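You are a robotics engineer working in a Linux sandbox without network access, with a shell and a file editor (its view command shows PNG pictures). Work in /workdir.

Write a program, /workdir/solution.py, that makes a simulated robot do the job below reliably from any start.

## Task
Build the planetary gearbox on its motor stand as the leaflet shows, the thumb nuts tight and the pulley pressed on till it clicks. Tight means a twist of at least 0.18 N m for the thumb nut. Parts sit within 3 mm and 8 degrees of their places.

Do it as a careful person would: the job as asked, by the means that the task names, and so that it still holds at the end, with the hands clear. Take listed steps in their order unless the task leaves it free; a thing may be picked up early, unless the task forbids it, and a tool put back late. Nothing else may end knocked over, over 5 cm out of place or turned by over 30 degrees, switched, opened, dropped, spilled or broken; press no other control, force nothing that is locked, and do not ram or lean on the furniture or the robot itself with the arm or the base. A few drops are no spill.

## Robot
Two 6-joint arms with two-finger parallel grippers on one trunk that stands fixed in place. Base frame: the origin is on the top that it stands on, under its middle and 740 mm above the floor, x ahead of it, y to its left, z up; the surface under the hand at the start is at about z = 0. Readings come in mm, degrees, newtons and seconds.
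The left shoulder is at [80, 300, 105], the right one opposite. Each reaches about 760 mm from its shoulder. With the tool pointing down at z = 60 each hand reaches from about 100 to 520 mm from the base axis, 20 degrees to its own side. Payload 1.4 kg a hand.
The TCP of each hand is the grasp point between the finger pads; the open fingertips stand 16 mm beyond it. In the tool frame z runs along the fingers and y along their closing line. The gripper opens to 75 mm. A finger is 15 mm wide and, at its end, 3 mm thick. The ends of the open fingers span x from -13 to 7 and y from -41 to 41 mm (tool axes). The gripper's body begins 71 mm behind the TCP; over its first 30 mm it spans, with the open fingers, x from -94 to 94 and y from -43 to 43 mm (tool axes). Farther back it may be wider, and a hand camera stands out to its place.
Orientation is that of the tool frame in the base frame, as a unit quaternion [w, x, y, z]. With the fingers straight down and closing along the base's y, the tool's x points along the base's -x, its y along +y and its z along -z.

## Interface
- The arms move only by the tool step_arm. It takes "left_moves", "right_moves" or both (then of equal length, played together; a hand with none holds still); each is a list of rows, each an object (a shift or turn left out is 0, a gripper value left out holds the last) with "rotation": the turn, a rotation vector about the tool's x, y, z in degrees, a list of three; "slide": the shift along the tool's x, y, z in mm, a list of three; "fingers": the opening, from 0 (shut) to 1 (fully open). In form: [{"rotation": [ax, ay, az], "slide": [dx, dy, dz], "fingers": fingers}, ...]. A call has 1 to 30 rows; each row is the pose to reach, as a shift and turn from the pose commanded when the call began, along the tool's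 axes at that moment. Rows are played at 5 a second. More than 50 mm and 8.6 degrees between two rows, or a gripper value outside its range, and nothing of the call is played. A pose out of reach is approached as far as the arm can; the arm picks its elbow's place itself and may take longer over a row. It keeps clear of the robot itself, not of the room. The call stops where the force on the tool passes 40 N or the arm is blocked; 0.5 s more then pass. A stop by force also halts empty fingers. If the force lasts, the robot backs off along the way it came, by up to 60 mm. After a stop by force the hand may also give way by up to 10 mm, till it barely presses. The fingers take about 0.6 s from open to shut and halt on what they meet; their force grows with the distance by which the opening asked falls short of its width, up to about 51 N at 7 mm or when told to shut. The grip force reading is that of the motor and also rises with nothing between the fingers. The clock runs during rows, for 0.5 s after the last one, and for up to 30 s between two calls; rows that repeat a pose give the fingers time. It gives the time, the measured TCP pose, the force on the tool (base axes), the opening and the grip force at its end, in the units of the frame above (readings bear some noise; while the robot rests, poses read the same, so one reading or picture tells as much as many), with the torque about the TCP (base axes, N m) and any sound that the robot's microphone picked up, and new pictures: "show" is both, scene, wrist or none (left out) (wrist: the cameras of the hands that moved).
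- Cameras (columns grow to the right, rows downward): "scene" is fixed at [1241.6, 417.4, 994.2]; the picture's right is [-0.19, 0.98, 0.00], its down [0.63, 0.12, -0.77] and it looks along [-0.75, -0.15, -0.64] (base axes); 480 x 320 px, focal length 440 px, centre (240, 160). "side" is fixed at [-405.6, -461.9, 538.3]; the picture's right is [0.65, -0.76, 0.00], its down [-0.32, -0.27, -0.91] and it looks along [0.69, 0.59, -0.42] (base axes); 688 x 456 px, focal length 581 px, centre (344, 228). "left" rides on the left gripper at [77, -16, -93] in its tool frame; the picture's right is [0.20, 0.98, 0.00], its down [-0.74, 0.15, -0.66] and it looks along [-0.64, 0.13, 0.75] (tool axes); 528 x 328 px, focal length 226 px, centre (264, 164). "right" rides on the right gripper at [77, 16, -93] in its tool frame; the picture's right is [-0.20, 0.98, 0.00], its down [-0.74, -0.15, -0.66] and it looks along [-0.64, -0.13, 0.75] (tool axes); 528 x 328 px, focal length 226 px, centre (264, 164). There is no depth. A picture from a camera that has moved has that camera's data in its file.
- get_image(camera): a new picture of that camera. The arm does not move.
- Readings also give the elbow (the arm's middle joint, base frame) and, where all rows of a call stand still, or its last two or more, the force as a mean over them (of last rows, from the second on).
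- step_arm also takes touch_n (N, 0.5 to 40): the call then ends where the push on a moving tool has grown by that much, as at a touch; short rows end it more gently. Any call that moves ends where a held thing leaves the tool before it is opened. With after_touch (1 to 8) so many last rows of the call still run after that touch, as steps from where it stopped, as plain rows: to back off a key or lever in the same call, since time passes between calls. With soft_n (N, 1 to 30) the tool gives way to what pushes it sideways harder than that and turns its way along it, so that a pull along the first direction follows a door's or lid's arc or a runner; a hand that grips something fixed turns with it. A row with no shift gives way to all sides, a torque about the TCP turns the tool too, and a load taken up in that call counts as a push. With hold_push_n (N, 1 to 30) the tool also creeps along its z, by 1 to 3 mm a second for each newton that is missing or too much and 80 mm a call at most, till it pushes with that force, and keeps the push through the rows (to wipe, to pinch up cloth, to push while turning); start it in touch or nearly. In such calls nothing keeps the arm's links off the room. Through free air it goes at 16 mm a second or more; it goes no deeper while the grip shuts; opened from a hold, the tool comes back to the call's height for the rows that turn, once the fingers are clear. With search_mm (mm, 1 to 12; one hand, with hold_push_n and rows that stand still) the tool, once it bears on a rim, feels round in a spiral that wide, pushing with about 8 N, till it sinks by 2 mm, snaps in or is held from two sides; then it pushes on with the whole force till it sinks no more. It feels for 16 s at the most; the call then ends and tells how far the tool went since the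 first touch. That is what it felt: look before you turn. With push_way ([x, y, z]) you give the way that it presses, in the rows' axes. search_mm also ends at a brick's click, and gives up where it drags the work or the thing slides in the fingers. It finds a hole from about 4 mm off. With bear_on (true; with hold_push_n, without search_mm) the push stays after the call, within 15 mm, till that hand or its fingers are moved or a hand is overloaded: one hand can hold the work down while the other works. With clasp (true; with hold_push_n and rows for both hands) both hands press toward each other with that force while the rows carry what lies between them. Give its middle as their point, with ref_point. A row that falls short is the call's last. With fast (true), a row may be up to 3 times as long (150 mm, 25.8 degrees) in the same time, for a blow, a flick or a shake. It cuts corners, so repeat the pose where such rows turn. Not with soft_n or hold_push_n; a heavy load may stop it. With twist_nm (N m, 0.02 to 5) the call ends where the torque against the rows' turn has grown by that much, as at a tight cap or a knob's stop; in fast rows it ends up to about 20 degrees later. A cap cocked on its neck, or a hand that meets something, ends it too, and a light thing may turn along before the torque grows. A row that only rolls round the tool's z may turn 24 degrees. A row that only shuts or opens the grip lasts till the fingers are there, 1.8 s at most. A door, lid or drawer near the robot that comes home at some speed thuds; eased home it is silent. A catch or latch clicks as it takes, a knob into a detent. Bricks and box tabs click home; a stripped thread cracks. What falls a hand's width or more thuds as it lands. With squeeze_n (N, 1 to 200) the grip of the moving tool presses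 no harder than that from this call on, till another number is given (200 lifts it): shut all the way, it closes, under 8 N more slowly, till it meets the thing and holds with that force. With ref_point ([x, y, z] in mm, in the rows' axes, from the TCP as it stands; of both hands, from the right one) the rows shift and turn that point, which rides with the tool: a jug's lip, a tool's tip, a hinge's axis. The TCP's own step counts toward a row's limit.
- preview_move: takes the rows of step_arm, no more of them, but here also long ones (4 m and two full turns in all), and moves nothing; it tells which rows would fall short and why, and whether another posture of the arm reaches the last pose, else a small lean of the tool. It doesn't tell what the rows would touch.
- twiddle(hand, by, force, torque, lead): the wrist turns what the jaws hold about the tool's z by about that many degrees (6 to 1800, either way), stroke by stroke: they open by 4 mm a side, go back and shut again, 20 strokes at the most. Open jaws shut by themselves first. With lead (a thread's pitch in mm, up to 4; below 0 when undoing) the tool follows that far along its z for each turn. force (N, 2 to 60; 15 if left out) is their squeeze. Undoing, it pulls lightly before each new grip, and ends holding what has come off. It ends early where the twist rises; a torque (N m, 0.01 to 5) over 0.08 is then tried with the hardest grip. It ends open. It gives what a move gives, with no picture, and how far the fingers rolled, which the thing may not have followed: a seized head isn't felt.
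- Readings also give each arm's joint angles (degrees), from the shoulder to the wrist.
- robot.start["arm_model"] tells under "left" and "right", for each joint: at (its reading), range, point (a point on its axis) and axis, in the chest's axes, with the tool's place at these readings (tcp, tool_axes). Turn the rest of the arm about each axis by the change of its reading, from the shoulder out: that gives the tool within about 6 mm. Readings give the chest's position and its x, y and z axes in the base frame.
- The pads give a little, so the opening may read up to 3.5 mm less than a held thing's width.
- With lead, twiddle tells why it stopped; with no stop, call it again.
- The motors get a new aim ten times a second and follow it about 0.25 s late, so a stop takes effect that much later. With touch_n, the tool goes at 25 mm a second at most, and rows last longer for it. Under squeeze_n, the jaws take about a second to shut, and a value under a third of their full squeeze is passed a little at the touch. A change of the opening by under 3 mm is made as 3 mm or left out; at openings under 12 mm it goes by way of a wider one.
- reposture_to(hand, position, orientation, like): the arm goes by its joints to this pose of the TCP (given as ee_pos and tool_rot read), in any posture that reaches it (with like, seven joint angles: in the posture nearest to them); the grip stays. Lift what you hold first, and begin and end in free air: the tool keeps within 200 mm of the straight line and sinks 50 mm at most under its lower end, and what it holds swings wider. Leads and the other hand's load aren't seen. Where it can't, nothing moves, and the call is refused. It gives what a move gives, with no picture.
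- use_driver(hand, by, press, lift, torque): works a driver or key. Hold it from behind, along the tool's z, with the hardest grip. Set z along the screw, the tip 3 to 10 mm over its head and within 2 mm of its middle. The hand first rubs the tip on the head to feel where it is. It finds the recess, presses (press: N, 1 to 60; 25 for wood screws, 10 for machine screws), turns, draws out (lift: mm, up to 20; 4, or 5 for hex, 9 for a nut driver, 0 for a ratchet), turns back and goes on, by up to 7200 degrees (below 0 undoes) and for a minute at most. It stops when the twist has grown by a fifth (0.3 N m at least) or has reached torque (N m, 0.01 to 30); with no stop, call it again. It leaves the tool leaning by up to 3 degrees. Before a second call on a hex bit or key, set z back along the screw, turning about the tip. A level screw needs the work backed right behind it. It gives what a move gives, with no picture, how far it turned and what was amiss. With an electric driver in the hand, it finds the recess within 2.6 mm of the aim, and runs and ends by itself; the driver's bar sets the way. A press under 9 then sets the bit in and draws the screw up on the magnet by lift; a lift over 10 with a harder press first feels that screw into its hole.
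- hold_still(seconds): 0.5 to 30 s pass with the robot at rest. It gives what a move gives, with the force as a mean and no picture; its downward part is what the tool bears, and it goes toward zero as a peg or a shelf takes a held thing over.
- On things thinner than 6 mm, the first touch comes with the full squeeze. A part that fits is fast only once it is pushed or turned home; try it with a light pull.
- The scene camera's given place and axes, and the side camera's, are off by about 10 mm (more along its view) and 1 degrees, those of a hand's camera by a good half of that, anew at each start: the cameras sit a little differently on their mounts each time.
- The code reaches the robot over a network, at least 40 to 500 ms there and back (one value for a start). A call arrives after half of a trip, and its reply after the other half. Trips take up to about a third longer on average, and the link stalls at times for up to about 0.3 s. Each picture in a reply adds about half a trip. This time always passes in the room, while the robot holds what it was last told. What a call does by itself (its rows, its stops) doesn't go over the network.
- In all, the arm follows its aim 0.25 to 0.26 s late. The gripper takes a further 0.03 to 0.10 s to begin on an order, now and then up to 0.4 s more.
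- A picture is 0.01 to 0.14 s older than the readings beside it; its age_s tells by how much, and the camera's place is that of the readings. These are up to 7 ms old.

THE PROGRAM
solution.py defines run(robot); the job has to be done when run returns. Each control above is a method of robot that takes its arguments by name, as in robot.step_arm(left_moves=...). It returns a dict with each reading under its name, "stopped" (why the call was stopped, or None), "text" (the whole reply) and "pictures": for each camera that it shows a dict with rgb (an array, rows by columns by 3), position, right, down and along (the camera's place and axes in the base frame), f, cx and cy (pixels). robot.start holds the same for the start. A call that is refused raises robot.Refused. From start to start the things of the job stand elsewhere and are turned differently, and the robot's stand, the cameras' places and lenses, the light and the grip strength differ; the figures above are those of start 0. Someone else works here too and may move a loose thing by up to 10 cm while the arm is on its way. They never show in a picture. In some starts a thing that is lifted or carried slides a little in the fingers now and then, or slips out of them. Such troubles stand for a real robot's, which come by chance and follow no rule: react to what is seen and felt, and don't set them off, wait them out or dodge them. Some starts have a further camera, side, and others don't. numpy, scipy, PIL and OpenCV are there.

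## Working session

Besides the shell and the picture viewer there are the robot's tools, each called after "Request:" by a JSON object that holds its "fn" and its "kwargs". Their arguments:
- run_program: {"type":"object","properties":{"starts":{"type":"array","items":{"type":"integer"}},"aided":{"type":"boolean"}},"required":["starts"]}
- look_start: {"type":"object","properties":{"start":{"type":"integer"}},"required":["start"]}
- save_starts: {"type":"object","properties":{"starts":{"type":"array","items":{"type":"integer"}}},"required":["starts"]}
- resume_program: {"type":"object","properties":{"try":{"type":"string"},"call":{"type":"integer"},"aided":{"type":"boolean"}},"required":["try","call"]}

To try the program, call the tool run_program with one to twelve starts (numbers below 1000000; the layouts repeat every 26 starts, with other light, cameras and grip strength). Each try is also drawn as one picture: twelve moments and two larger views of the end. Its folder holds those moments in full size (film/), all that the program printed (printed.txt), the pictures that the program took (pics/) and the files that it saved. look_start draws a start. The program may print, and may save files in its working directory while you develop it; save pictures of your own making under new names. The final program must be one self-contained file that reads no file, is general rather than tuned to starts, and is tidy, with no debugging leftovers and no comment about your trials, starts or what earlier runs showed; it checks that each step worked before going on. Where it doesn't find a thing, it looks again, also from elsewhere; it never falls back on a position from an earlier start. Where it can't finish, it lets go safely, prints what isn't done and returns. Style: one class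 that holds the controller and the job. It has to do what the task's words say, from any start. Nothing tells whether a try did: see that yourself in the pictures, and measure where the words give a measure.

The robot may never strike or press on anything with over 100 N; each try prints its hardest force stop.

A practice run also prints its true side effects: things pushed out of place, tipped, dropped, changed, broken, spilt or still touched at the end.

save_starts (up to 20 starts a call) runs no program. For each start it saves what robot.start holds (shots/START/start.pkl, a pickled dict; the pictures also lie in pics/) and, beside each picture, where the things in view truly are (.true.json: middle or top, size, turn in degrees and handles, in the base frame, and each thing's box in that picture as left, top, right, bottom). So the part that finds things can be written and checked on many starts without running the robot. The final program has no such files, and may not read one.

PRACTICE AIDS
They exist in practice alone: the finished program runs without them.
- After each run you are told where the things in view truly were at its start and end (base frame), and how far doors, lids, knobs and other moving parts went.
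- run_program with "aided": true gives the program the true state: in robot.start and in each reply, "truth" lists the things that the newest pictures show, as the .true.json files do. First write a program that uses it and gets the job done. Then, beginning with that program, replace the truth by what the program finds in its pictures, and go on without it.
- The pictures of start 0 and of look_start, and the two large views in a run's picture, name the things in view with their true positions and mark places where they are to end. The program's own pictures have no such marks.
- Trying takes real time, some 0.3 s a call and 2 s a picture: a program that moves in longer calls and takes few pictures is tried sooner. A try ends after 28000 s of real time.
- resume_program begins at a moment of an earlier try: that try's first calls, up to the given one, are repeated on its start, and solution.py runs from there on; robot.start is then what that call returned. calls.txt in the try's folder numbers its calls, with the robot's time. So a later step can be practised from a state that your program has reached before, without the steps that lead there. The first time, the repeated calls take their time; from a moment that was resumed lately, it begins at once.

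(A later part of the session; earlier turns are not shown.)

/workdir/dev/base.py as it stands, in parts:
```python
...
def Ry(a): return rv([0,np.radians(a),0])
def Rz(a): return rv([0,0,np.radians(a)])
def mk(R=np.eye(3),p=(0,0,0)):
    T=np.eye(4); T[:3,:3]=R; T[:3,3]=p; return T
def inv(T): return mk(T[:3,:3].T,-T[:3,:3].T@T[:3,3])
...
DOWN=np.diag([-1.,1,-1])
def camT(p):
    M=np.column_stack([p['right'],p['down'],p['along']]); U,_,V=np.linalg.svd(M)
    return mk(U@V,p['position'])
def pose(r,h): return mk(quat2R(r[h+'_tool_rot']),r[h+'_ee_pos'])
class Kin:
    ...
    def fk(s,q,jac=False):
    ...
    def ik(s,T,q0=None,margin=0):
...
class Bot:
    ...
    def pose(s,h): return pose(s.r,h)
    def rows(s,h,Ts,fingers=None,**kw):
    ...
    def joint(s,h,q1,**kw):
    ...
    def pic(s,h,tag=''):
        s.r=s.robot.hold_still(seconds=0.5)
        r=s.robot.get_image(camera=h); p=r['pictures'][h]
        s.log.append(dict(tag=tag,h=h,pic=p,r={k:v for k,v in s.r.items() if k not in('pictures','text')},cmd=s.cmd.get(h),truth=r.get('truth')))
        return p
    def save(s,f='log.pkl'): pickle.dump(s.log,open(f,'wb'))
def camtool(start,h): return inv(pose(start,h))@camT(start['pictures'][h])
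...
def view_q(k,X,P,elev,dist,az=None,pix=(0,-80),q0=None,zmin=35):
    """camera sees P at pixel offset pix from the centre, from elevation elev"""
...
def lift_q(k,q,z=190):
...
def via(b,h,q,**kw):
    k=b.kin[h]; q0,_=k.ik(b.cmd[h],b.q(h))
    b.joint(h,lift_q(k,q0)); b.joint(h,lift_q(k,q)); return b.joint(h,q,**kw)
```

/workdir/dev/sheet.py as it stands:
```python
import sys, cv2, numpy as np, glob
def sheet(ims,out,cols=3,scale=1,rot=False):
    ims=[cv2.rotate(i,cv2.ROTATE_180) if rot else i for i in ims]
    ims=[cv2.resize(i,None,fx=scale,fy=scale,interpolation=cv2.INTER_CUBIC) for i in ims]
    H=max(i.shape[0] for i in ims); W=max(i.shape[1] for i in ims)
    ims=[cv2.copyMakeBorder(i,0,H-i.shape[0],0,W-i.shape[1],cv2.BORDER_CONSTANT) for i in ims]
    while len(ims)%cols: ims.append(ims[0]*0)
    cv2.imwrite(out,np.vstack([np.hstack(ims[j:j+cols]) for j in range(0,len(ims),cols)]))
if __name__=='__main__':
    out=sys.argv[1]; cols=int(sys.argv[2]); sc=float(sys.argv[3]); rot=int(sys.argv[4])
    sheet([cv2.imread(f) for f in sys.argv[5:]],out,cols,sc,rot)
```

Request:
{"fn": "run_program", "kwargs": {"starts": [4,5]}}

```text
start 4: the program ran to its end; ended at 265 s after 258 calls; force stops 0; side effects: none; picture: runs/008_start4/film.png
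truly, at the start (base frame, mm): gearbox motor stand middle [251.0, 210.0, 61.0], turned 40.0 degrees; planet carrier middle [412.0, 671.0, 12.0], turned 51.0 degrees; sun gear middle [358.0, -307.0, 7.0], turned -28.0 degrees; planet gear middle [397.0, -142.0, 7.0], turned 147.0 degrees; planet gear middle [265.0, 60.0, 7.0], turned 4.0 degrees; planet gear middle [499.0, -141.0, 7.0], turned -55.0 degrees; ring gear middle [439.0, 205.0, 12.0], turned -165.0 degrees; geared carrier plate middle [389.0, 544.0, 12.0], turned -6.0 degrees; planet carrier middle [319.0, 375.0, 12.0], turned 31.0 degrees; planet gear middle [63.0, 87.0, 7.0], turned -85.0 degrees; planet gear middle [305.0, -232.0, 7.0], turned -131.0 degrees; planet gear middle [164.0, -260.0, 7.0], turned -61.0 degrees; ring gear middle [170.0, 407.0, 12.0], turned -90.0 degrees; output plate middle [271.0, 600.0, 18.0], turned -138.0 degrees; gearbox cover middle [457.0, -23.0, 7.0], turned -6.0 degrees; ball bearing middle [345.0, 51.0, 5.0], turned -62.0 degrees
truly, at the end (base frame, mm): gearbox motor stand middle [251.0, 210.0, 61.0], turned 40.0 degrees; planet carrier middle [412.0, 671.0, 12.0], turned 51.0 degrees; sun gear middle [358.0, -307.0, 7.0], turned -28.0 degrees; planet gear middle [397.0, -142.0, 7.0], turned 147.0 degrees; planet gear middle [265.0, 60.0, 7.0], turned 4.0 degrees; planet gear middle [499.0, -141.0, 7.0], turned -55.0 degrees; ring gear middle [439.0, 205.0, 12.0], turned -165.0 degrees; geared carrier plate middle [389.0, 544.0, 12.0], turned -6.0 degrees; planet carrier middle [319.0, 375.0, 12.0], turned 31.0 degrees; planet gear middle [63.0, 87.0, 7.0], turned -85.0 degrees; planet gear middle [305.0, -232.0, 7.0], turned -131.0 degrees; planet gear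 middle [164.0, -260.0, 7.0], turned -61.0 degrees; ring gear middle [170.0, 407.0, 12.0], turned -90.0 degrees; output plate middle [271.0, 600.0, 18.0], turned -138.0 degrees; gearbox cover middle [457.0, -23.0, 7.0], turned -6.0 degrees; ball bearing middle [345.0, 51.0, 5.0], turned -62.0 degrees
time_s: 1.1
left_ee_pos: [351.5, 297.7, 89.2]
left_tool_rot: [-0.005, 0.0, 1.0, -0.003]
left_ft_force: [7.0, -0.6, 2.1]
left_moment: [-0.11, 0.05, 0.05]
left_width: 75.0
left_grip_force: 0.0
left_joint angles: [0.3, 14.8, 0.0, 96.1, 69.7, 89.7, 0.3]
left_elbow: [147.9, 300.1, 360.0]
right_ee_pos: [395.0, -295.1, 124.4]
right_tool_rot: [-0.013, -0.001, 1.0, 0.005]
right_ft_force: [0.0, -0.2, -0.5]
right_moment: [0.01, 0.02, 0.01]
right_width: 75.0
right_grip_force: 0.0
right_joint angles: [0.5, 25.5, 0.0, 73.6, 82.3, 89.3, 0.4]
right_elbow: [194.1, -298.9, 343.0]
chest position: [0.0, -0.1, 105.1]
chest axes: [[1.0, 0.0, 0.0], [0.0, 1.0, 0.0], [0.0, 0.0, 1.0]]

start 5: the program ran to its end; ended at 338 s after 258 calls; force stops 0; side effects: none; picture: runs/008_start5/film.png
truly, at the start (base frame, mm): gearbox motor stand middle [350.0, 149.0, 61.0], turned -93.0 degrees; planet carrier middle [299.0, 470.0, 12.0], turned 81.0 degrees; sun gear middle [310.0, -295.0, 7.0], turned -133.0 degrees; planet gear middle [335.0, -21.0, 7.0], turned 60.0 degrees; planet gear middle [380.0, -363.0, 7.0], turned 124.0 degrees; planet gear middle [396.0, -259.0, 7.0], turned -7.0 degrees; ring gear middle [457.0, 352.0, 12.0], turned 0.0 degrees; geared carrier plate middle [276.0, 608.0, 12.0], turned 104.0 degrees; planet carrier middle [181.0, 455.0, 12.0], turned -175.0 degrees; planet gear middle [128.0, 61.0, 7.0], turned 90.0 degrees; planet gear middle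 [229.0, 54.0, 7.0], turned -43.0 degrees; planet gear middle [184.0, -134.0, 7.0], turned -27.0 degrees; ring gear middle [283.0, 291.0, 12.0], turned -90.0 degrees; output plate middle [87.0, 151.0, 18.0], turned 82.0 degrees; gearbox cover middle [524.0, -13.0, 7.0], turned 123.0 degrees; ball bearing middle [512.0, -334.0, 5.0], turned 37.0 degrees
truly, at the end (base frame, mm): gearbox motor stand middle [350.0, 149.0, 61.0], turned -93.0 degrees; planet carrier middle [299.0, 470.0, 12.0], turned 81.0 degrees; sun gear middle [310.0, -295.0, 7.0], turned -133.0 degrees; planet gear middle [335.0, -21.0, 7.0], turned 60.0 degrees; planet gear middle [380.0, -363.0, 7.0], turned 124.0 degrees; planet gear middle [396.0, -259.0, 7.0], turned -7.0 degrees; ring gear middle [457.0, 352.0, 12.0], turned 0.0 degrees; geared carrier plate middle [276.0, 608.0, 12.0], turned 104.0 degrees; planet carrier middle [181.0, 455.0, 12.0], turned -175.0 degrees; planet gear middle [128.0, 61.0, 7.0], turned 90.0 degrees; planet gear middle [229.0, 54.0, 7.0], turned -43.0 degrees; planet gear middle [184.0, -134.0, 7.0], turned -27.0 degrees; ring gear middle [283.0, 291.0, 12.0], turned -90.0 degrees; output plate middle [87.0, 151.0, 18.0], turned 82.0 degrees; gearbox cover middle [524.0, -13.0, 7.0], turned 123.0 degrees; ball bearing middle [512.0, -334.0, 5.0], turned 37.0 degrees
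time_s: 1.2
left_ee_pos: [350.8, 297.9, 88.5]
left_tool_rot: [-0.007, 0.0, 1.0, -0.003]
left_ft_force: [7.8, -1.6, 1.5]
left_moment: [-0.03, 0.04, 0.05]
left_width: 75.0
left_grip_force: 0.1
left_joint angles: [0.1, 14.9, 0.0, 96.2, 69.7, 89.6, 0.2]
left_elbow: [147.8, 299.8, 360.0]
right_ee_pos: [399.6, -294.9, 120.7]
right_tool_rot: [-0.008, -0.011, 1.0, 0.007]
right_ft_force: [1.1, 0.7, -0.5]
right_moment: [-0.02, 0.02, 0.0]
right_width: 75.0
right_grip_force: 0.0
right_joint angles: [0.6, 26.0, 0.0, 73.7, 81.2, 89.2, -0.7]
right_elbow: [196.2, -299.0, 342.0]
chest position: [0.0, -0.1, 105.1]
chest axes: [[1.0, 0.0, 0.0], [0.0, 1.0, 0.0], [0.0, 0.0, 1.0]]
```

```bash
cd /workdir; python3 -c "import matplotlib; print(matplotlib.__version__)"; python3 - <<'E'
import sys; sys.path.insert(0,'dev')
from base import *
rec=pickle.load(open('runs/008_start4/rec.pkl','rb'))
for t,C,M,q,qc,F,Mo,tm in rec[:2]+rec[2:34:2]+rec[66:98:2]:
    print(t,C[:3,3],M[:3,3]-C[:3,3],q-qc,F)
for j in range(6):
    R=[r for r in rec if r[0]==f'j{j}']
    print(j,'cmd ',np.array([r[4][j] for r in R])-R[-1][4][j])
    print(j,'err ',np.array([r[3][j]-r[4][j] for r in R]))
for t,C,M,q,qc,F,Mo,tm in rec[-16:]:
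    print(t,C[:3,3],M[:3,3]-C[:3,3],q-qc,F)
rec=pickle.load(open('runs/008_start5/rec.pkl','rb'))
for j in range(6):
    R=[r for r in rec if r[0]==f'j{j}']
    print(j,'err ',np.array([r[3][j]-r[4][j] for r in R]))
for t,C,M,q,qc,F,Mo,tm in rec[-16:]:
    print(t,C[:3,3],M[:3,3]-C[:3,3],q-qc,F)
E
```

```text
start [350. 300.  90.] [ 1.5 -2.3 -0.8] [ 0.3   0.85 -0.77  0.52 -0.3   0.31] [ 7.  -0.6  2.1]
hold [350. 300.  90.] [ 0.4 -2.4 -1.8] [ 0.2   0.85 -0.57  0.52 -0.4   0.31] [ 4.3 -0.8  0.6]
ax0 [351.5 300.   90. ] [-1.1 -2.2 -1.8] [ 0.2   0.62 -0.16  0.43 -0.4   0.21] [ 2.8 -0.5  0. ]
ax0 [354.5 300.   90. ] [-3.8 -2.  -1.9] [ 0.1  -0.03  0.57  0.26 -0.4   0.11] [-2.2 -1.  -1.5]
ax0 [357.5 300.   90. ] [-3.1 -2.3  0.6] [ 0.21 -0.58  0.7   0.08 -0.4   0.11] [-5.1 -0.4 -1.1]
ax0 [360.5 300.   90. ] [-2.9 -1.9  0.2] [ 0.2  -0.64  0.75 -0.11 -0.4   0.11] [-3.9  0.3 -0.7]
ax0 [360.5 300.   90. ] [ 0.2 -1.5  1.3] [ 0.1  -0.34  0.05 -0.11 -0.4   0.11] [-2.  -0.8 -0.2]
ax0 [357.5 300.   90. ] [ 2.9 -1.5  1.1] [ 0.1   0.32 -0.7   0.08 -0.4   0.11] [ 1.5 -1.   1.1]
ax0 [354.5 300.   90. ] [ 2.5 -1.5 -1.2] [ 0.1   0.87 -0.83  0.26 -0.4   0.11] [ 4.1 -1.   1.6]
ax0 [351.5 300.   90. ] [ 1.2 -1.7 -1.7] [ 0.1   0.92 -0.66  0.34 -0.4   0.1 ] [ 4.1 -0.6  1.3]
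ax0 [348.5 300.   90. ] [ 1.  -1.8 -1.9] [ 0.1   1.08 -0.78  0.5  -0.4   0.11] [ 4.1 -0.1  1.2]
ax0 [345.5 300.   90. ] [ 0.4 -1.7 -1.3] [ 0.1   0.72 -0.58  0.46 -0.4   0.1 ] [ 2.8 -0.6  1.4]
ax0 [342.5 300.   90. ] [ 0.4 -2.2 -1.9] [ 0.2   0.97 -0.68  0.51 -0.4   0.1 ] [ 3.7 -0.1  1. ]
ax0 [339.5 300.   90. ] [ 0.5 -1.5 -2. ] [ 0.1   1.02 -0.57  0.45 -0.4   0.  ] [ 4.1 -1.3 -0.1]
ax0 [339.5 300.   90. ] [-1.3 -1.8 -1.4] [ 0.1   0.52 -0.27  0.55 -0.4   0.01] [ 2.4 -0.6  0.3]
ax0 [342.5 300.   90. ] [-4.  -1.9 -1.5] [ 0.2  -0.03  0.52  0.31 -0.3   0.11] [-0.4 -0.5 -0.6]
ax0 [345.5 300.   90. ] [-3.5 -1.9  1.1] [ 0.2  -0.68  0.62  0.16 -0.3   0.11] [-4.2 -0.6 -1.5]
ax0 [348.5 300.   90. ] [-3.5 -2.4  0.4] [ 0.3  -0.52  0.72  0.1  -0.3   0.11] [-6.2  0.4 -3.4]
ax2 [350.  300.   91.5] [-1.4 -3.  -0.1] [ 0.4  -0.31  0.53 -0.22 -0.3   0.41] [-3.8 -0.9 -2.4]
ax2 [350.  300.   94.5] [-0.7 -3.  -1.7] [ 0.4  -0.24  0.72 -0.58 -0.3   0.41] [-1.8 -1.  -1.6]
ax2 [350.  300.   97.5] [-0.3 -2.8 -1.9] [ 0.31 -0.17  0.62 -0.55 -0.3   0.31] [-2.1 -0.6 -1.7]
ax2 [350.  300.  100.5] [ 0.5 -2.2 -1.2] [ 0.3  -0.11  0.43 -0.62 -0.3   0.31] [-3.3 -0.3 -2.5]
ax2 [350.  300.  100.5] [ 0.2 -2.1 -0.6] [ 0.2  -0.11  0.23 -0.32 -0.3   0.21] [-2.2 -1.5 -0.6]
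ax2 [350.  300.   97.5] [ 0.5 -2.   2.3] [ 0.2  -0.17 -0.38  0.25 -0.3   0.21] [0.1 0.  2. ]
ax2 [350.  300.   94.5] [-0.5 -1.6  2.7] [ 0.21 -0.24 -0.28  0.42 -0.3   0.11] [1.1 0.3 1.8]
ax2 [350.  300.   91.5] [ 0.3 -1.8  3.8] [ 0.2  -0.31 -0.57  0.58 -0.3   0.11] [ 0.9 -0.8  2.1]
ax2 [350.  300.   88.5] [-0.9 -1.8  2.4] [ 0.21 -0.39 -0.06  0.35 -0.3   0.11] [1.1 0.2 2. ]
ax2 [350.  300.   85.5] [-0.5 -1.7  3.4] [ 0.2  -0.48 -0.24  0.42 -0.3   0.11] [0.3 0.  1. ]
ax2 [350.  300.   82.5] [ 0.2 -1.8  3.9] [ 0.2  -0.57 -0.31  0.38 -0.3   0.11] [ 1.  -0.4  2. ]
ax2 [350.  300.   79.5] [ 0.3 -1.7  4.9] [ 0.2  -0.58 -0.47  0.54 -0.3   0.11] [ 0.  -0.5  1.2]
ax2 [350.  300.   79.5] [-0.3 -1.7  2.9] [ 0.2  -0.58  0.03  0.14 -0.3   0.11] [ 0.  -0.5  1. ]
ax2 [350.  300.   82.5] [-0.6 -1.7  0.4] [ 0.11 -0.47  0.39 -0.32 -0.3   0.11] [-3.7  0.1 -1.4]
ax2 [350.  300.   85.5] [-0.3 -2.4 -0.9] [ 0.31 -0.38  0.66 -0.58 -0.3   0.11] [ 0.3 -0.4 -1. ]
ax2 [350.  300.   88.5] [-0.2 -1.8 -1.4] [ 0.21 -0.29  0.64 -0.65 -0.2   0.11] [-3.1 -0.3 -1.3]
0 cmd  [ 0.4  0.8  1.2  1.6  2.   2.4  2.   1.6  1.2  0.8  0.4 -0.  -0.4 -0.8 -1.2 -1.6 -2.  -2.4 -2.  -1.6 -1.2 -0.8 -0.4  0. ]
0 err  [-0.09 -0.19 -0.2  -0.3  -0.19 -0.19  0.11  0.31  0.41  0.41  0.41  0.11  0.21  0.41  0.21  0.11  0.11  0.21  0.01 -0.3  -0.4  -0.4  -0.2  -0.3 ]
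1 cmd  [ 0.4  0.8  1.2  1.6  2.   2.4  2.   1.6  1.2  0.8  0.4  0.  -0.4 -0.8 -1.2 -1.6 -2.  -2.4 -2.  -1.6 -1.2 -0.8 -0.4  0. ]
1 err  [-0.54 -0.45 -0.35 -0.85 -0.54 -0.44 -0.05  0.36  0.65  1.05  0.95  0.75  1.05  0.75  1.05  0.85  1.15  0.85  0.56  0.15 -0.25 -0.64 -0.44 -0.74]
2 cmd  [ 0.4  0.8  1.2  1.6  2.   2.4  2.   1.6  1.2  0.8  0.4  0.  -0.4 -0.8 -1.2 -1.6 -2.  -2.4 -2.  -1.6 -1.2 -0.8 -0.4  0. ]
2 err  [-0.27 -0.37 -0.27 -0.18 -0.37 -0.17  0.13  0.23  0.43  0.13  0.03  0.33  0.33  0.53  0.43  0.33  0.43  0.23 -0.17 -0.07 -0.47 -0.27 -0.07 -0.07]
3 cmd  [ 0.4  0.8  1.2  1.6  2.   2.4  2.   1.6  1.2  0.8  0.4  0.  -0.4 -0.8 -1.2 -1.6 -2.  -2.4 -2.  -1.6 -1.2 -0.8 -0.4  0. ]
3 err  [-0.38 -0.48 -0.38 -0.48 -0.48 -0.38 -0.18  0.22  0.32  0.62  0.32  0.71  0.32  0.52  0.42  0.71  0.62  0.52  0.12 -0.18 -0.59 -0.48 -0.59 -0.59]
4 cmd  [ 0.4  0.8  1.2  1.6  2.   2.4  2.   1.6  1.2  0.8  0.4  0.  -0.4 -0.8 -1.2 -1.6 -2.  -2.4 -2.  -1.6 -1.2 -0.8 -0.4  0. ]
4 err  [-0.4 -0.4 -0.8 -0.9 -0.7 -0.8 -0.5 -0.1  0.3  0.5  0.5  0.4  0.9  0.9  0.9  0.9  0.9  0.9  0.5  0.2 -0.2 -0.4 -0.4 -0.8]
5 cmd  [ 0.4  0.8  1.2  1.6  2.   2.4  2.   1.6  1.2  0.8  0.4 -0.  -0.4 -0.8 -1.2 -1.6 -2.  -2.4 -2.  -1.6 -1.2 -0.8 -0.4  0. ]
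5 err  [-0.29 -0.49 -0.49 -0.49 -0.29 -0.69 -0.29  0.11  0.11  0.31  0.41  0.21  0.61  0.41  0.21  0.61  0.51  0.31 -0.09 -0.19 -0.39 -0.49 -0.49 -0.59]
pre [355.66 306.7   91.1 ] [ 0.24  0.2  -1.9 ] [ 0.14  0.7  -0.33  0.33  0.19 -0.41] [ 5.8 -0.1  1.4]
dither2.0 1 [355.66 306.7   91.1 ] [ 0.14 -0.4  -1.  ] [ 0.04  0.1   0.07 -0.17 -0.01  0.18] [-0.3 -0.3 -0.6]
pre [369.82 308.98  99.27] [-3.92 -0.08 -3.27] [ 0.28  0.46  0.32  0.52  0.62 -0.07] [-0.1 -1.1 -0.9]
dither2.0 2 [369.82 308.98  99.27] [0.48 0.62 0.23] [-0.02  0.16 -0.28  0.22  0.22  0.13] [ 0.6 -0.3  0.4]
pre [373.92 321.27  93.62] [-0.12 -3.77  4.58] [ 0.42 -0.69 -0.23  0.34 -0.34  0.58] [2.7 0.7 1.3]
dither1.2 1 [373.92 321.27  93.62] [ 0.38  0.23 -0.82] [ 0.02  0.21 -0.03 -0.06  0.16  0.18] [-0.2  0.2  0. ]
pre [368.89 330.87  95.41] [ 3.81 -2.47 -3.11] [ 0.34  1.14 -0.68 -0.16 -0.47 -0.05] [ 4.  -0.2  0.9]
dither1.2 2 [368.89 330.87  95.41] [-0.49  0.23 -2.41] [-0.06  0.14  0.32 -0.26 -0.07 -0.15] [ 0.8 -0.5  0.1]
pre [374.39 320.68  97.77] [-3.59  2.32 -3.47] [-0.37 -0.03  0.82 -0.04  0.27  0.17] [-4.   0.1 -1.4]
dither2.0 1 [374.39 320.68  97.77] [-0.89  0.42 -0.97] [ 0.03 -0.03  0.22 -0.04  0.17 -0.13] [-2.7 -0.7 -1.5]
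pre [384.73 318.75 108.07] [-4.63 -0.65 -6.57] [-0.18  0.73  0.66  0.41 -0.54 -0.37] [-2.7  0.1 -2.5]
dither2.0 2 [384.73 318.75 108.07] [-1.53 -0.25 -1.67] [ 0.12  0.03  0.36  0.01  0.16 -0.07] [-0.5 -0.7 -0.6]
pre [391.04 328.46 105.61] [-5.34 -3.16 -0.11] [ 0.18 -0.71  1.    0.25 -0.57 -0.31] [-7.  -1.6 -3.1]
dither1.2 1 [391.04 328.46 105.61] [-0.04 -0.06 -1.51] [-0.02  0.09  0.3  -0.25 -0.07 -0.01] [-2.2 -0.7 -1.8]
pre [388.4  328.11 110.16] [-0.3   0.49 -3.16] [-0.34  0.03  0.68 -0.71 -0.62 -0.41] [-5.5  1.3 -3. ]
dither1.2 2 [388.4  328.11 110.16] [-0.3   0.29 -2.06] [-0.04  0.23  0.08 -0.01 -0.02 -0.11] [-0.1  0.8  0.5]
0 err  [ 0.  -0.3 -0.2 -0.2 -0.4 -0.3  0.   0.2  0.3  0.2  0.2  0.2  0.2  0.2  0.2  0.3  0.2  0.3  0.1 -0.1 -0.2 -0.3 -0.4 -0.4]
1 err  [-0.36 -0.66 -0.66 -0.36 -0.75 -0.36  0.04  0.44  0.74  1.14  1.04  0.74  0.94  1.24  0.94  1.24  0.94  1.04  0.54  0.24 -0.16 -0.36 -0.76 -0.56]
2 err  [-0.26 -0.46 -0.36 -0.56 -0.46 -0.46 -0.16  0.24  0.34  0.44  0.44  0.34  0.44  0.24  0.34  0.44  0.24  0.44  0.04 -0.36 -0.26 -0.56 -0.56 -0.56]
3 err  [-0.38 -0.38 -0.58 -0.58 -0.68 -0.68 -0.28  0.02  0.42  0.62  0.52  0.72  1.02  0.52  0.92  0.42  0.72  0.62  0.22  0.02 -0.48 -0.48 -0.68 -0.88]
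4 err  [-0.4 -0.5 -0.5 -0.5 -0.5 -0.5 -0.1  0.2  0.3  0.4  0.4  0.6  0.6  0.8  0.7  0.8  0.7  0.4 -0.1 -0.2 -0.6 -0.5 -0.5 -0.5]
5 err  [-0.29 -0.49 -0.29 -0.59 -0.49 -0.59 -0.19  0.21  0.31  0.41  0.31  0.51  0.31  0.51  0.61  0.21  0.51  0.21 -0.09 -0.29 -0.49 -0.59 -0.49 -0.19]
pre [352.92 295.81  86.22] [0.98 0.79 1.58] [ 0.06  0.31 -0.8   0.68  0.3  -0.47] [ 1.   0.1 -0.1]
dither2.0 1 [352.92 295.81  86.22] [-0.72  0.19 -1.32] [-0.04  0.11  0.2  -0.12 -0.1  -0.07] [-1.6 -0.3 -0.7]
pre [365.23 289.58  89.71] [-4.73  3.32 -4.11] [-0.38  0.23  0.71  0.38  0.24 -0.36] [-2.3  1.2 -1.2]
dither2.0 2 [365.23 289.58  89.71] [-0.13 -0.08 -1.71] [ 0.02  0.13  0.2  -0.12 -0.16 -0.16] [2.2 0.  1.6]
pre [365.78 293.41  75.53] [ 1.72 -1.81  4.87] [ 0.18 -0.7  -0.41  0.14 -0.32 -0.39] [-0.5 -0.4  2.2]
dither1.2 1 [365.78 293.41  75.53] [-0.18 -0.81 -1.73] [ 0.08  0.2   0.19 -0.16 -0.02  0.11] [-1.4  0.8  0.1]
pre [373.99 287.44  74.98] [-3.49  2.36  1.12] [-0.04 -0.6   0.5   0.31  0.61 -0.  ] [-2.7  1.1 -0.2]
dither1.2 2 [373.99 287.44  74.98] [ 0.71 -0.04  0.22] [ 0.06 -0.    0.01 -0.19  0.11  0.1 ] [-1.6 -0.1 -0.5]
pre [363.53 285.97  75.07] [4.57 0.93 0.03] [-0.12  0.41 -0.55 -0.41  0.04  0.27] [2.5 0.  0.8]
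dither2.0 1 [363.53 285.97  75.07] [-0.53  0.33 -1.47] [-0.02  0.21  0.15 -0.01  0.04  0.07] [-0.9 -1.  -0.2]
pre [358.74 280.95  65.68] [2.96 0.85 3.92] [-0.26 -0.67 -0.33 -0.26 -0.14  0.2 ] [-2.3  1.2  0.9]
dither2.0 2 [358.74 280.95  65.68] [-0.74  0.05 -1.48] [-0.06  0.13  0.17 -0.06 -0.04 -0.1 ] [ 1.4 -0.2 -0.4]
pre [362.44 285.07  74.92] [-3.54 -2.47 -5.42] [ 0.3   0.84  0.37  0.26 -0.54 -0.27] [-2.3  0.3 -2.6]
dither1.2 1 [362.44 285.07  74.92] [ 0.46 -0.47 -1.62] [ 0.1   0.34 -0.03 -0.14  0.06 -0.07] [ 0.7 -0.4  0. ]
pre [361.44 282.02  83.89] [ 0.76 -0.42 -5.99] [ 0.37  1.19 -0.05 -0.33  0.53  0.03] [ 0.2 -0.5 -1.3]
dither1.2 2 [361.44 282.02  83.89] [-0.44  0.98 -1.19] [-0.03  0.19 -0.05  0.07  0.13 -0.07] [-1.2  0.3 -0.8]Traceback (most recent call last):
  File "<string>", line 1, in <module>
    import matplotlib; print(matplotlib.__version__)
    ^^^^^^^^^^^^^^^^^
ModuleNotFoundError: No module named 'matplotlib'
```

```bash
cd /workdir; cat > solution.py <<'E'
import sys; sys.path.insert(0,'/workdir/dev')
from base import *
def run(robot):
    b=Bot(robot)
    tr=robot.start['truth']; st=[t for t in tr if 'stand' in t['name']][0]['centre']
    X={h:camtool(robot.start,h) for h in('left','right')}
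    for h,s in(('left',1),('right',-1)):
        k=b.kin[h]
        q,e=k.ik(mk(DOWN@Ry(0),[290,300*s,150]),b.q(h)); b.joint(h,q)
        for w in (1,0.6,0.3,0,1):
            b.rows(h,[b.cmd[h]]*4,fingers=w)
            b.pic(h,'fingers')
    if st[0]==256:
        P=np.array([422,7,5.]); h='right'; k=b.kin[h]
        for el,dist,az in [(75,140,0),(65,135,50),(65,135,-50),(25,130,0)]:
            q,e=view_q(k,X[h],P,el,dist,az,pix=(0,-55),zmin=42); via(b,h,q); b.pic(h,'bearing')
        # the right hand as the left camera sees it
        q,e=b.kin['right'].ik(mk(Rz(35)@DOWN,[330,-110,140]),b.q('right')); print(q,e); via(b,'right',q)
        for roll in (0,45,90,-45,-90):
            q2=q.copy(); q2[5]=roll; b.joint('right',q2)
            if roll==0:
                ql,e=view_q(b.kin['left'],X['left'],np.array([330,-90,200.]),0,300,-20,pix=(0,-60),zmin=170); print(ql,e,b.kin['left'].fk(ql)[:3,3])
                b.joint('left',lift_q(b.kin['left'],b.q('left'),220)); b.joint('left',ql)
            b.pic('left','hand'); b.pic('side','hand')
    b.save()
E
```

```text
(no output)
```

Request:
{"fn": "run_program", "kwargs": {"starts": [0,9,16], "aided": true}}

```text
start 0: the program ran to its end; ended at 98 s after 82 calls; force stops 0; side effects: none; picture: runs/009_start0/film.png
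truly, at the start (base frame, mm): gearbox motor stand middle [256.0, 202.0, 61.0], turned 69.0 degrees; planet carrier middle [101.0, 621.0, 12.0], turned 119.0 degrees; sun gear middle [295.0, -263.0, 7.0], turned 133.0 degrees; planet gear middle [190.0, -99.0, 7.0], turned -130.0 degrees; planet gear middle [288.0, 81.0, 7.0], turned -3.0 degrees; planet gear middle [339.0, -35.0, 7.0], turned -12.0 degrees; ring gear middle [330.0, 415.0, 12.0], turned -86.0 degrees; geared carrier plate middle [30.0, 448.0, 12.0], turned 177.0 degrees; planet carrier middle [327.0, 621.0, 12.0], turned -120.0 degrees; planet gear middle [312.0, -169.0, 7.0], turned 52.0 degrees; planet gear middle [190.0, 72.0, 7.0], turned -56.0 degrees; planet gear middle [428.0, -135.0, 7.0], turned 46.0 degrees; ring gear middle [192.0, 378.0, 12.0], turned -88.0 degrees; output plate middle [176.0, 501.0, 18.0], turned -160.0 degrees; gearbox cover middle [430.0, 125.0, 7.0], turned -17.0 degrees; ball bearing middle [422.0, 7.0, 5.0], turned -82.0 degrees
truly, at the end (base frame, mm): gearbox motor stand middle [256.0, 202.0, 61.0], turned 69.0 degrees; planet carrier middle [101.0, 621.0, 12.0], turned 119.0 degrees; sun gear middle [295.0, -263.0, 7.0], turned 133.0 degrees; planet gear middle [190.0, -99.0, 7.0], turned -130.0 degrees; planet gear middle [288.0, 81.0, 7.0], turned -3.0 degrees; planet gear middle [339.0, -35.0, 7.0], turned -12.0 degrees; ring gear middle [330.0, 415.0, 12.0], turned -86.0 degrees; geared carrier plate middle [30.0, 448.0, 12.0], turned 177.0 degrees; planet carrier middle [327.0, 621.0, 12.0], turned -120.0 degrees; planet gear middle [312.0, -169.0, 7.0], turned 52.0 degrees; planet gear middle [190.0, 72.0, 7.0], turned -56.0 degrees; planet gear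 middle [428.0, -135.0, 7.0], turned 46.0 degrees; ring gear middle [192.0, 378.0, 12.0], turned -88.0 degrees; output plate middle [176.0, 501.0, 18.0], turned -160.0 degrees; gearbox cover middle [430.0, 125.0, 7.0], turned -17.0 degrees; ball bearing middle [422.0, 7.0, 5.0], turned -82.0 degrees
[35.12 23.2  73.15 83.66 90.    0.12] 0.00011836823129392133
[ 63.19 -52.08 156.33  -3.87 101.81 -77.95] 1.9953071828243363 [257.13  78.68 214.99]

start 9: the program ran to its end; ended at 37 s after 32 calls; force stops 0; side effects: none; picture: runs/009_start9/film.png
truly, at the start (base frame, mm): gearbox motor stand middle [352.0, 188.0, 61.0], turned 178.0 degrees; planet carrier middle [481.0, 539.0, 12.0], turned 85.0 degrees; sun gear middle [332.0, -333.0, 7.0], turned -11.0 degrees; planet gear middle [202.0, 241.0, 7.0], turned 33.0 degrees; planet gear middle [478.0, -170.0, 7.0], turned 73.0 degrees; planet gear middle [175.0, -108.0, 7.0], turned -62.0 degrees; ring gear middle [425.0, 380.0, 12.0], turned -79.0 degrees; geared carrier plate middle [292.0, 670.0, 12.0], turned 94.0 degrees; planet carrier middle [372.0, 538.0, 12.0], turned 88.0 degrees; planet gear middle [482.0, 183.0, 7.0], turned 173.0 degrees; planet gear middle [137.0, 97.0, 7.0], turned 2.0 degrees; planet gear middle [362.0, -193.0, 7.0], turned -171.0 degrees; ring gear middle [273.0, 354.0, 12.0], turned 170.0 degrees; output plate middle [145.0, 520.0, 18.0], turned -157.0 degrees; gearbox cover middle [355.0, -44.0, 7.0], turned 166.0 degrees; ball bearing middle [482.0, -107.0, 5.0], turned -164.0 degrees
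truly, at the end (base frame, mm): gearbox motor stand middle [352.0, 188.0, 61.0], turned 178.0 degrees; planet carrier middle [481.0, 539.0, 12.0], turned 85.0 degrees; sun gear middle [332.0, -333.0, 7.0], turned -11.0 degrees; planet gear middle [202.0, 241.0, 7.0], turned 33.0 degrees; planet gear middle [478.0, -170.0, 7.0], turned 73.0 degrees; planet gear middle [175.0, -108.0, 7.0], turned -62.0 degrees; ring gear middle [425.0, 380.0, 12.0], turned -79.0 degrees; geared carrier plate middle [292.0, 670.0, 12.0], turned 94.0 degrees; planet carrier middle [372.0, 538.0, 12.0], turned 88.0 degrees; planet gear middle [482.0, 183.0, 7.0], turned 173.0 degrees; planet gear middle [137.0, 97.0, 7.0], turned 2.0 degrees; planet gear middle [362.0, -193.0, 7.0], turned -171.0 degrees; ring gear middle [273.0, 354.0, 12.0], turned 170.0 degrees; output plate middle [145.0, 520.0, 18.0], turned -157.0 degrees; gearbox cover middle [355.0, -44.0, 7.0], turned 166.0 degrees; ball bearing middle [482.0, -107.0, 5.0], turned -164.0 degrees

start 16: the program ran to its end; ended at 40 s after 32 calls; force stops 0; side effects: none; picture: runs/009_start16/film.png
truly, at the start (base frame, mm): gearbox motor stand middle [431.0, 133.0, 61.0], turned 160.0 degrees; planet carrier middle [454.0, 421.0, 12.0], turned 120.0 degrees; sun gear middle [324.0, -253.0, 7.0], turned 168.0 degrees; planet gear middle [347.0, -130.0, 7.0], turned -102.0 degrees; planet gear middle [516.0, -277.0, 7.0], turned 42.0 degrees; planet gear middle [123.0, -203.0, 7.0], turned -24.0 degrees; ring gear middle [431.0, 291.0, 12.0], turned -90.0 degrees; geared carrier plate middle [239.0, 422.0, 12.0], turned -60.0 degrees; planet carrier middle [354.0, 493.0, 12.0], turned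 -86.0 degrees; planet gear middle [505.0, -37.0, 7.0], turned 7.0 degrees; planet gear middle [250.0, -101.0, 7.0], turned 90.0 degrees; planet gear middle [261.0, 6.0, 7.0], turned 103.0 degrees; ring gear middle [206.0, 221.0, 12.0], turned 173.0 degrees; output plate middle [124.0, 410.0, 18.0], turned -82.0 degrees; gearbox cover middle [554.0, -154.0, 7.0], turned -178.0 degrees; ball bearing middle [348.0, 0.0, 5.0], turned 132.0 degrees
truly, at the end (base frame, mm): gearbox motor stand middle [431.0, 133.0, 61.0], turned 160.0 degrees; planet carrier middle [454.0, 421.0, 12.0], turned 120.0 degrees; sun gear middle [324.0, -253.0, 7.0], turned 168.0 degrees; planet gear middle [347.0, -130.0, 7.0], turned -102.0 degrees; planet gear middle [516.0, -277.0, 7.0], turned 42.0 degrees; planet gear middle [123.0, -203.0, 7.0], turned -24.0 degrees; ring gear middle [431.0, 291.0, 12.0], turned -90.0 degrees; geared carrier plate middle [239.0, 422.0, 12.0], turned -60.0 degrees; planet carrier middle [354.0, 493.0, 12.0], turned -86.0 degrees; planet gear middle [505.0, -37.0, 7.0], turned 7.0 degrees; planet gear middle [250.0, -101.0, 7.0], turned 90.0 degrees; planet gear middle [261.0, 6.0, 7.0], turned 103.0 degrees; ring gear middle [206.0, 221.0, 12.0], turned 173.0 degrees; output plate middle [124.0, 410.0, 18.0], turned -82.0 degrees; gearbox cover middle [554.0, -154.0, 7.0], turned -178.0 degrees; ball bearing middle [348.0, 0.0, 5.0], turned 132.0 degrees
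```

```bash
cd /workdir; ls -l --time-style=full-iso runs/009_start*/{solution.py,log.pkl}; python3 - <<'E'
import sys; sys.path.insert(0,'dev')
from base import *
from sheet import sheet
L=pickle.load(open('runs/009_start0/log.pkl','rb'))
im=lambda e:e['pic']['rgb'][:,:,::-1]
sheet([im(e) for e in L if e['tag']=='hand' and e['h']=='left']+[im(e) for e in L if e['tag']=='bearing'],'view/a.png',3,1.2,1)
sheet([im(e) for e in L if e['tag']=='fingers'][:4],'view/b.png',2,1.8,1)
for e in L:
    if e['tag']=='fingers': print(e['r'][e['h']+'_width'],e['r'][e['h']+'_grip_force'])
E
```

```text
-rw-r--r-- 1 agent agent 14725844 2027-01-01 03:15:47.562649374 +0000 runs/009_start0/log.pkl
-rw-r--r-- 1 agent agent     1310 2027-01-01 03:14:18.772587892 +0000 runs/009_start0/solution.py
-rw-r--r-- 1 agent agent  5257737 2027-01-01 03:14:49.980401713 +0000 runs/009_start16/log.pkl
-rw-r--r-- 1 agent agent     1310 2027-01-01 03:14:12.007412273 +0000 runs/009_start16/solution.py
-rw-r--r-- 1 agent agent  5257737 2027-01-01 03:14:54.750647147 +0000 runs/009_start9/log.pkl
-rw-r--r-- 1 agent agent     1310 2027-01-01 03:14:21.554663262 +0000 runs/009_start9/solution.py
75.0 0.1
44.9 0.1
23.1 0.0
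0.0 39.8
75.0 0.3
75.0 0.0
44.9 0.1
23.1 0.1
0.0 39.5
74.8 0.1
```

View /workdir/view/a.png

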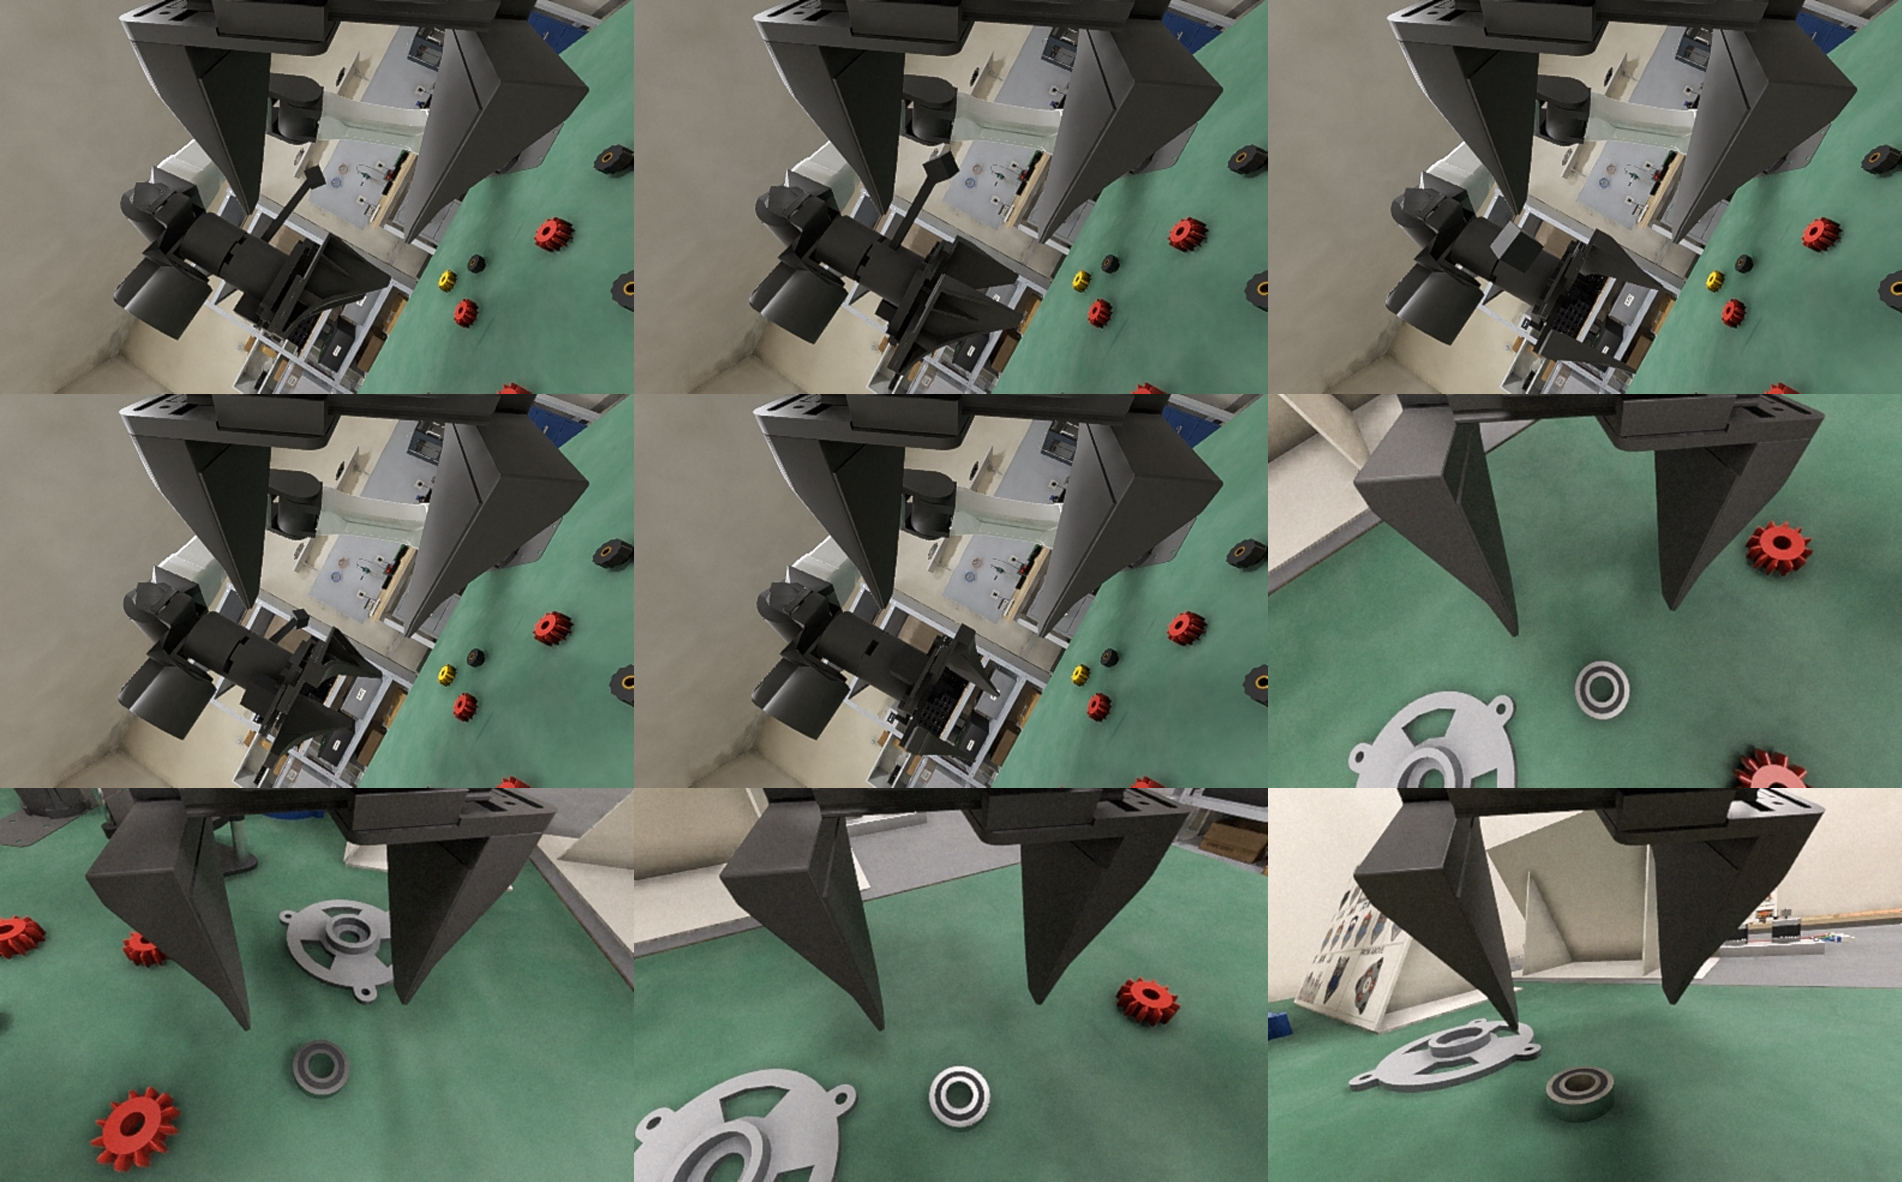

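View /workdir/view/b.png

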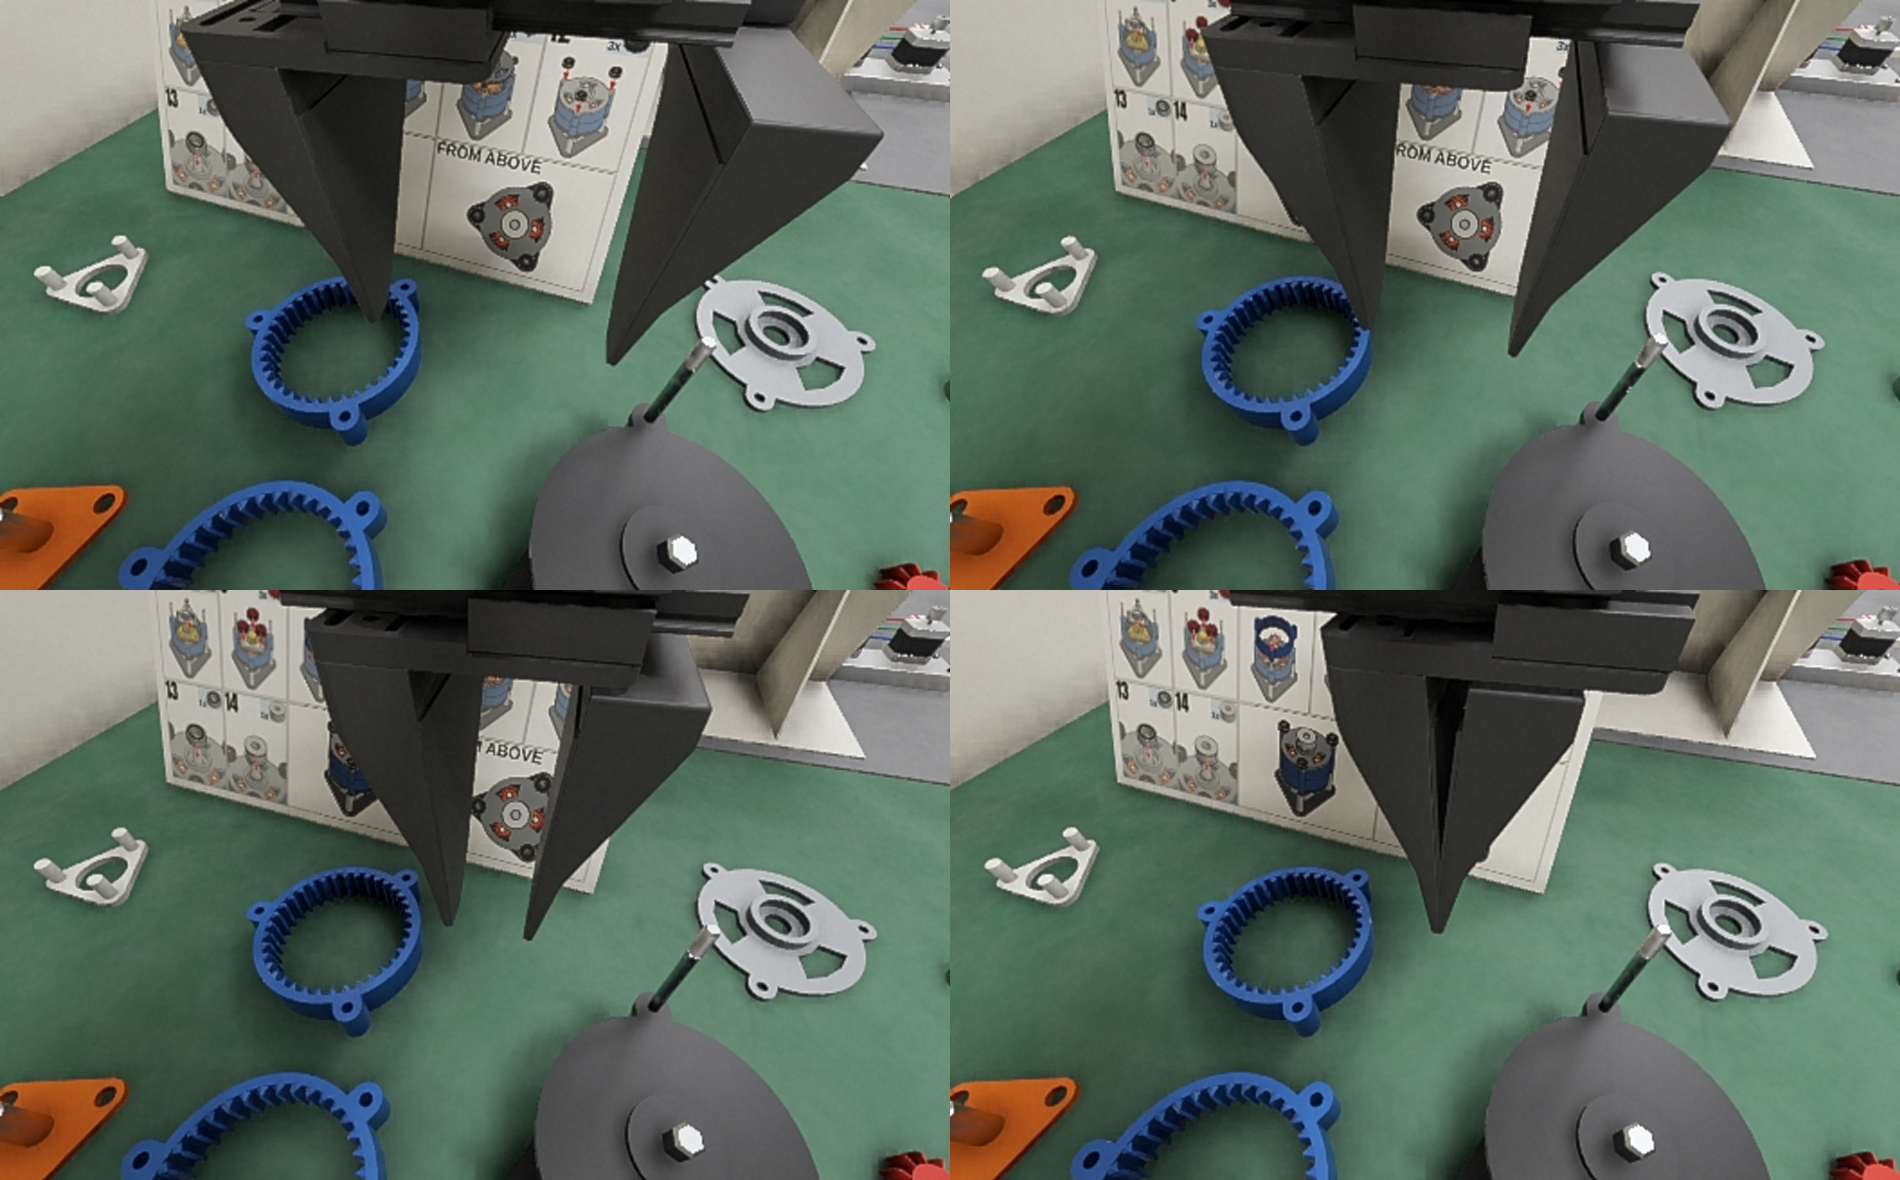

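```bash
cd /workdir; python3 - <<'E'
import sys; sys.path.insert(0,'dev')
from base import *
from sheet import sheet
L=pickle.load(open('runs/009_start0/log.pkl','rb'))
H=[e for e in L if e['tag']=='hand' and e['h']=='left']
out=[]
for e in H[:5]:
    # rectified view of the right hand: virtual camera looking at its TCP with z up
    p=e['pic']; C=camT(p); T=pose(e['r'],'right')
    tgt=T[:3,3]-40*T[:3,2]; z=tgt-C[:3,3]; d=np.linalg.norm(z); z/=d
    x=np.cross(z,[0,0,1]); x/=np.linalg.norm(x); y=np.cross(z,x)
    K=np.array([[226.4,0,264],[0,226.4,164],[0,0,1]]); K2=np.array([[d*2.5,0,320],[0,d*2.5,320],[0,0,1]])
    Hm=K2@np.array([x,y,z])@C[:3,:3]@np.linalg.inv(K)
    im=cv2.warpPerspective(p['rgb'][:,:,::-1],Hm,(640,640),flags=cv2.INTER_CUBIC)
    im=(255*(im/255.)**0.55).astype(np.uint8)
    out.append(im); print(d,(inv(T)@C)[:3,3])
sheet(out,'view/a.png',3)
E
```

```text
314.4703490213887 [-116.13  291.78  -56.39]
282.2859327870716 [112.21 258.29 -59.55]
261.4691465415582 [249.54  74.89 -62.11]
341.51874350623876 [-300.07  161.36  -63.61]
347.0054648696027 [-339.22  -69.26  -63.34]
```

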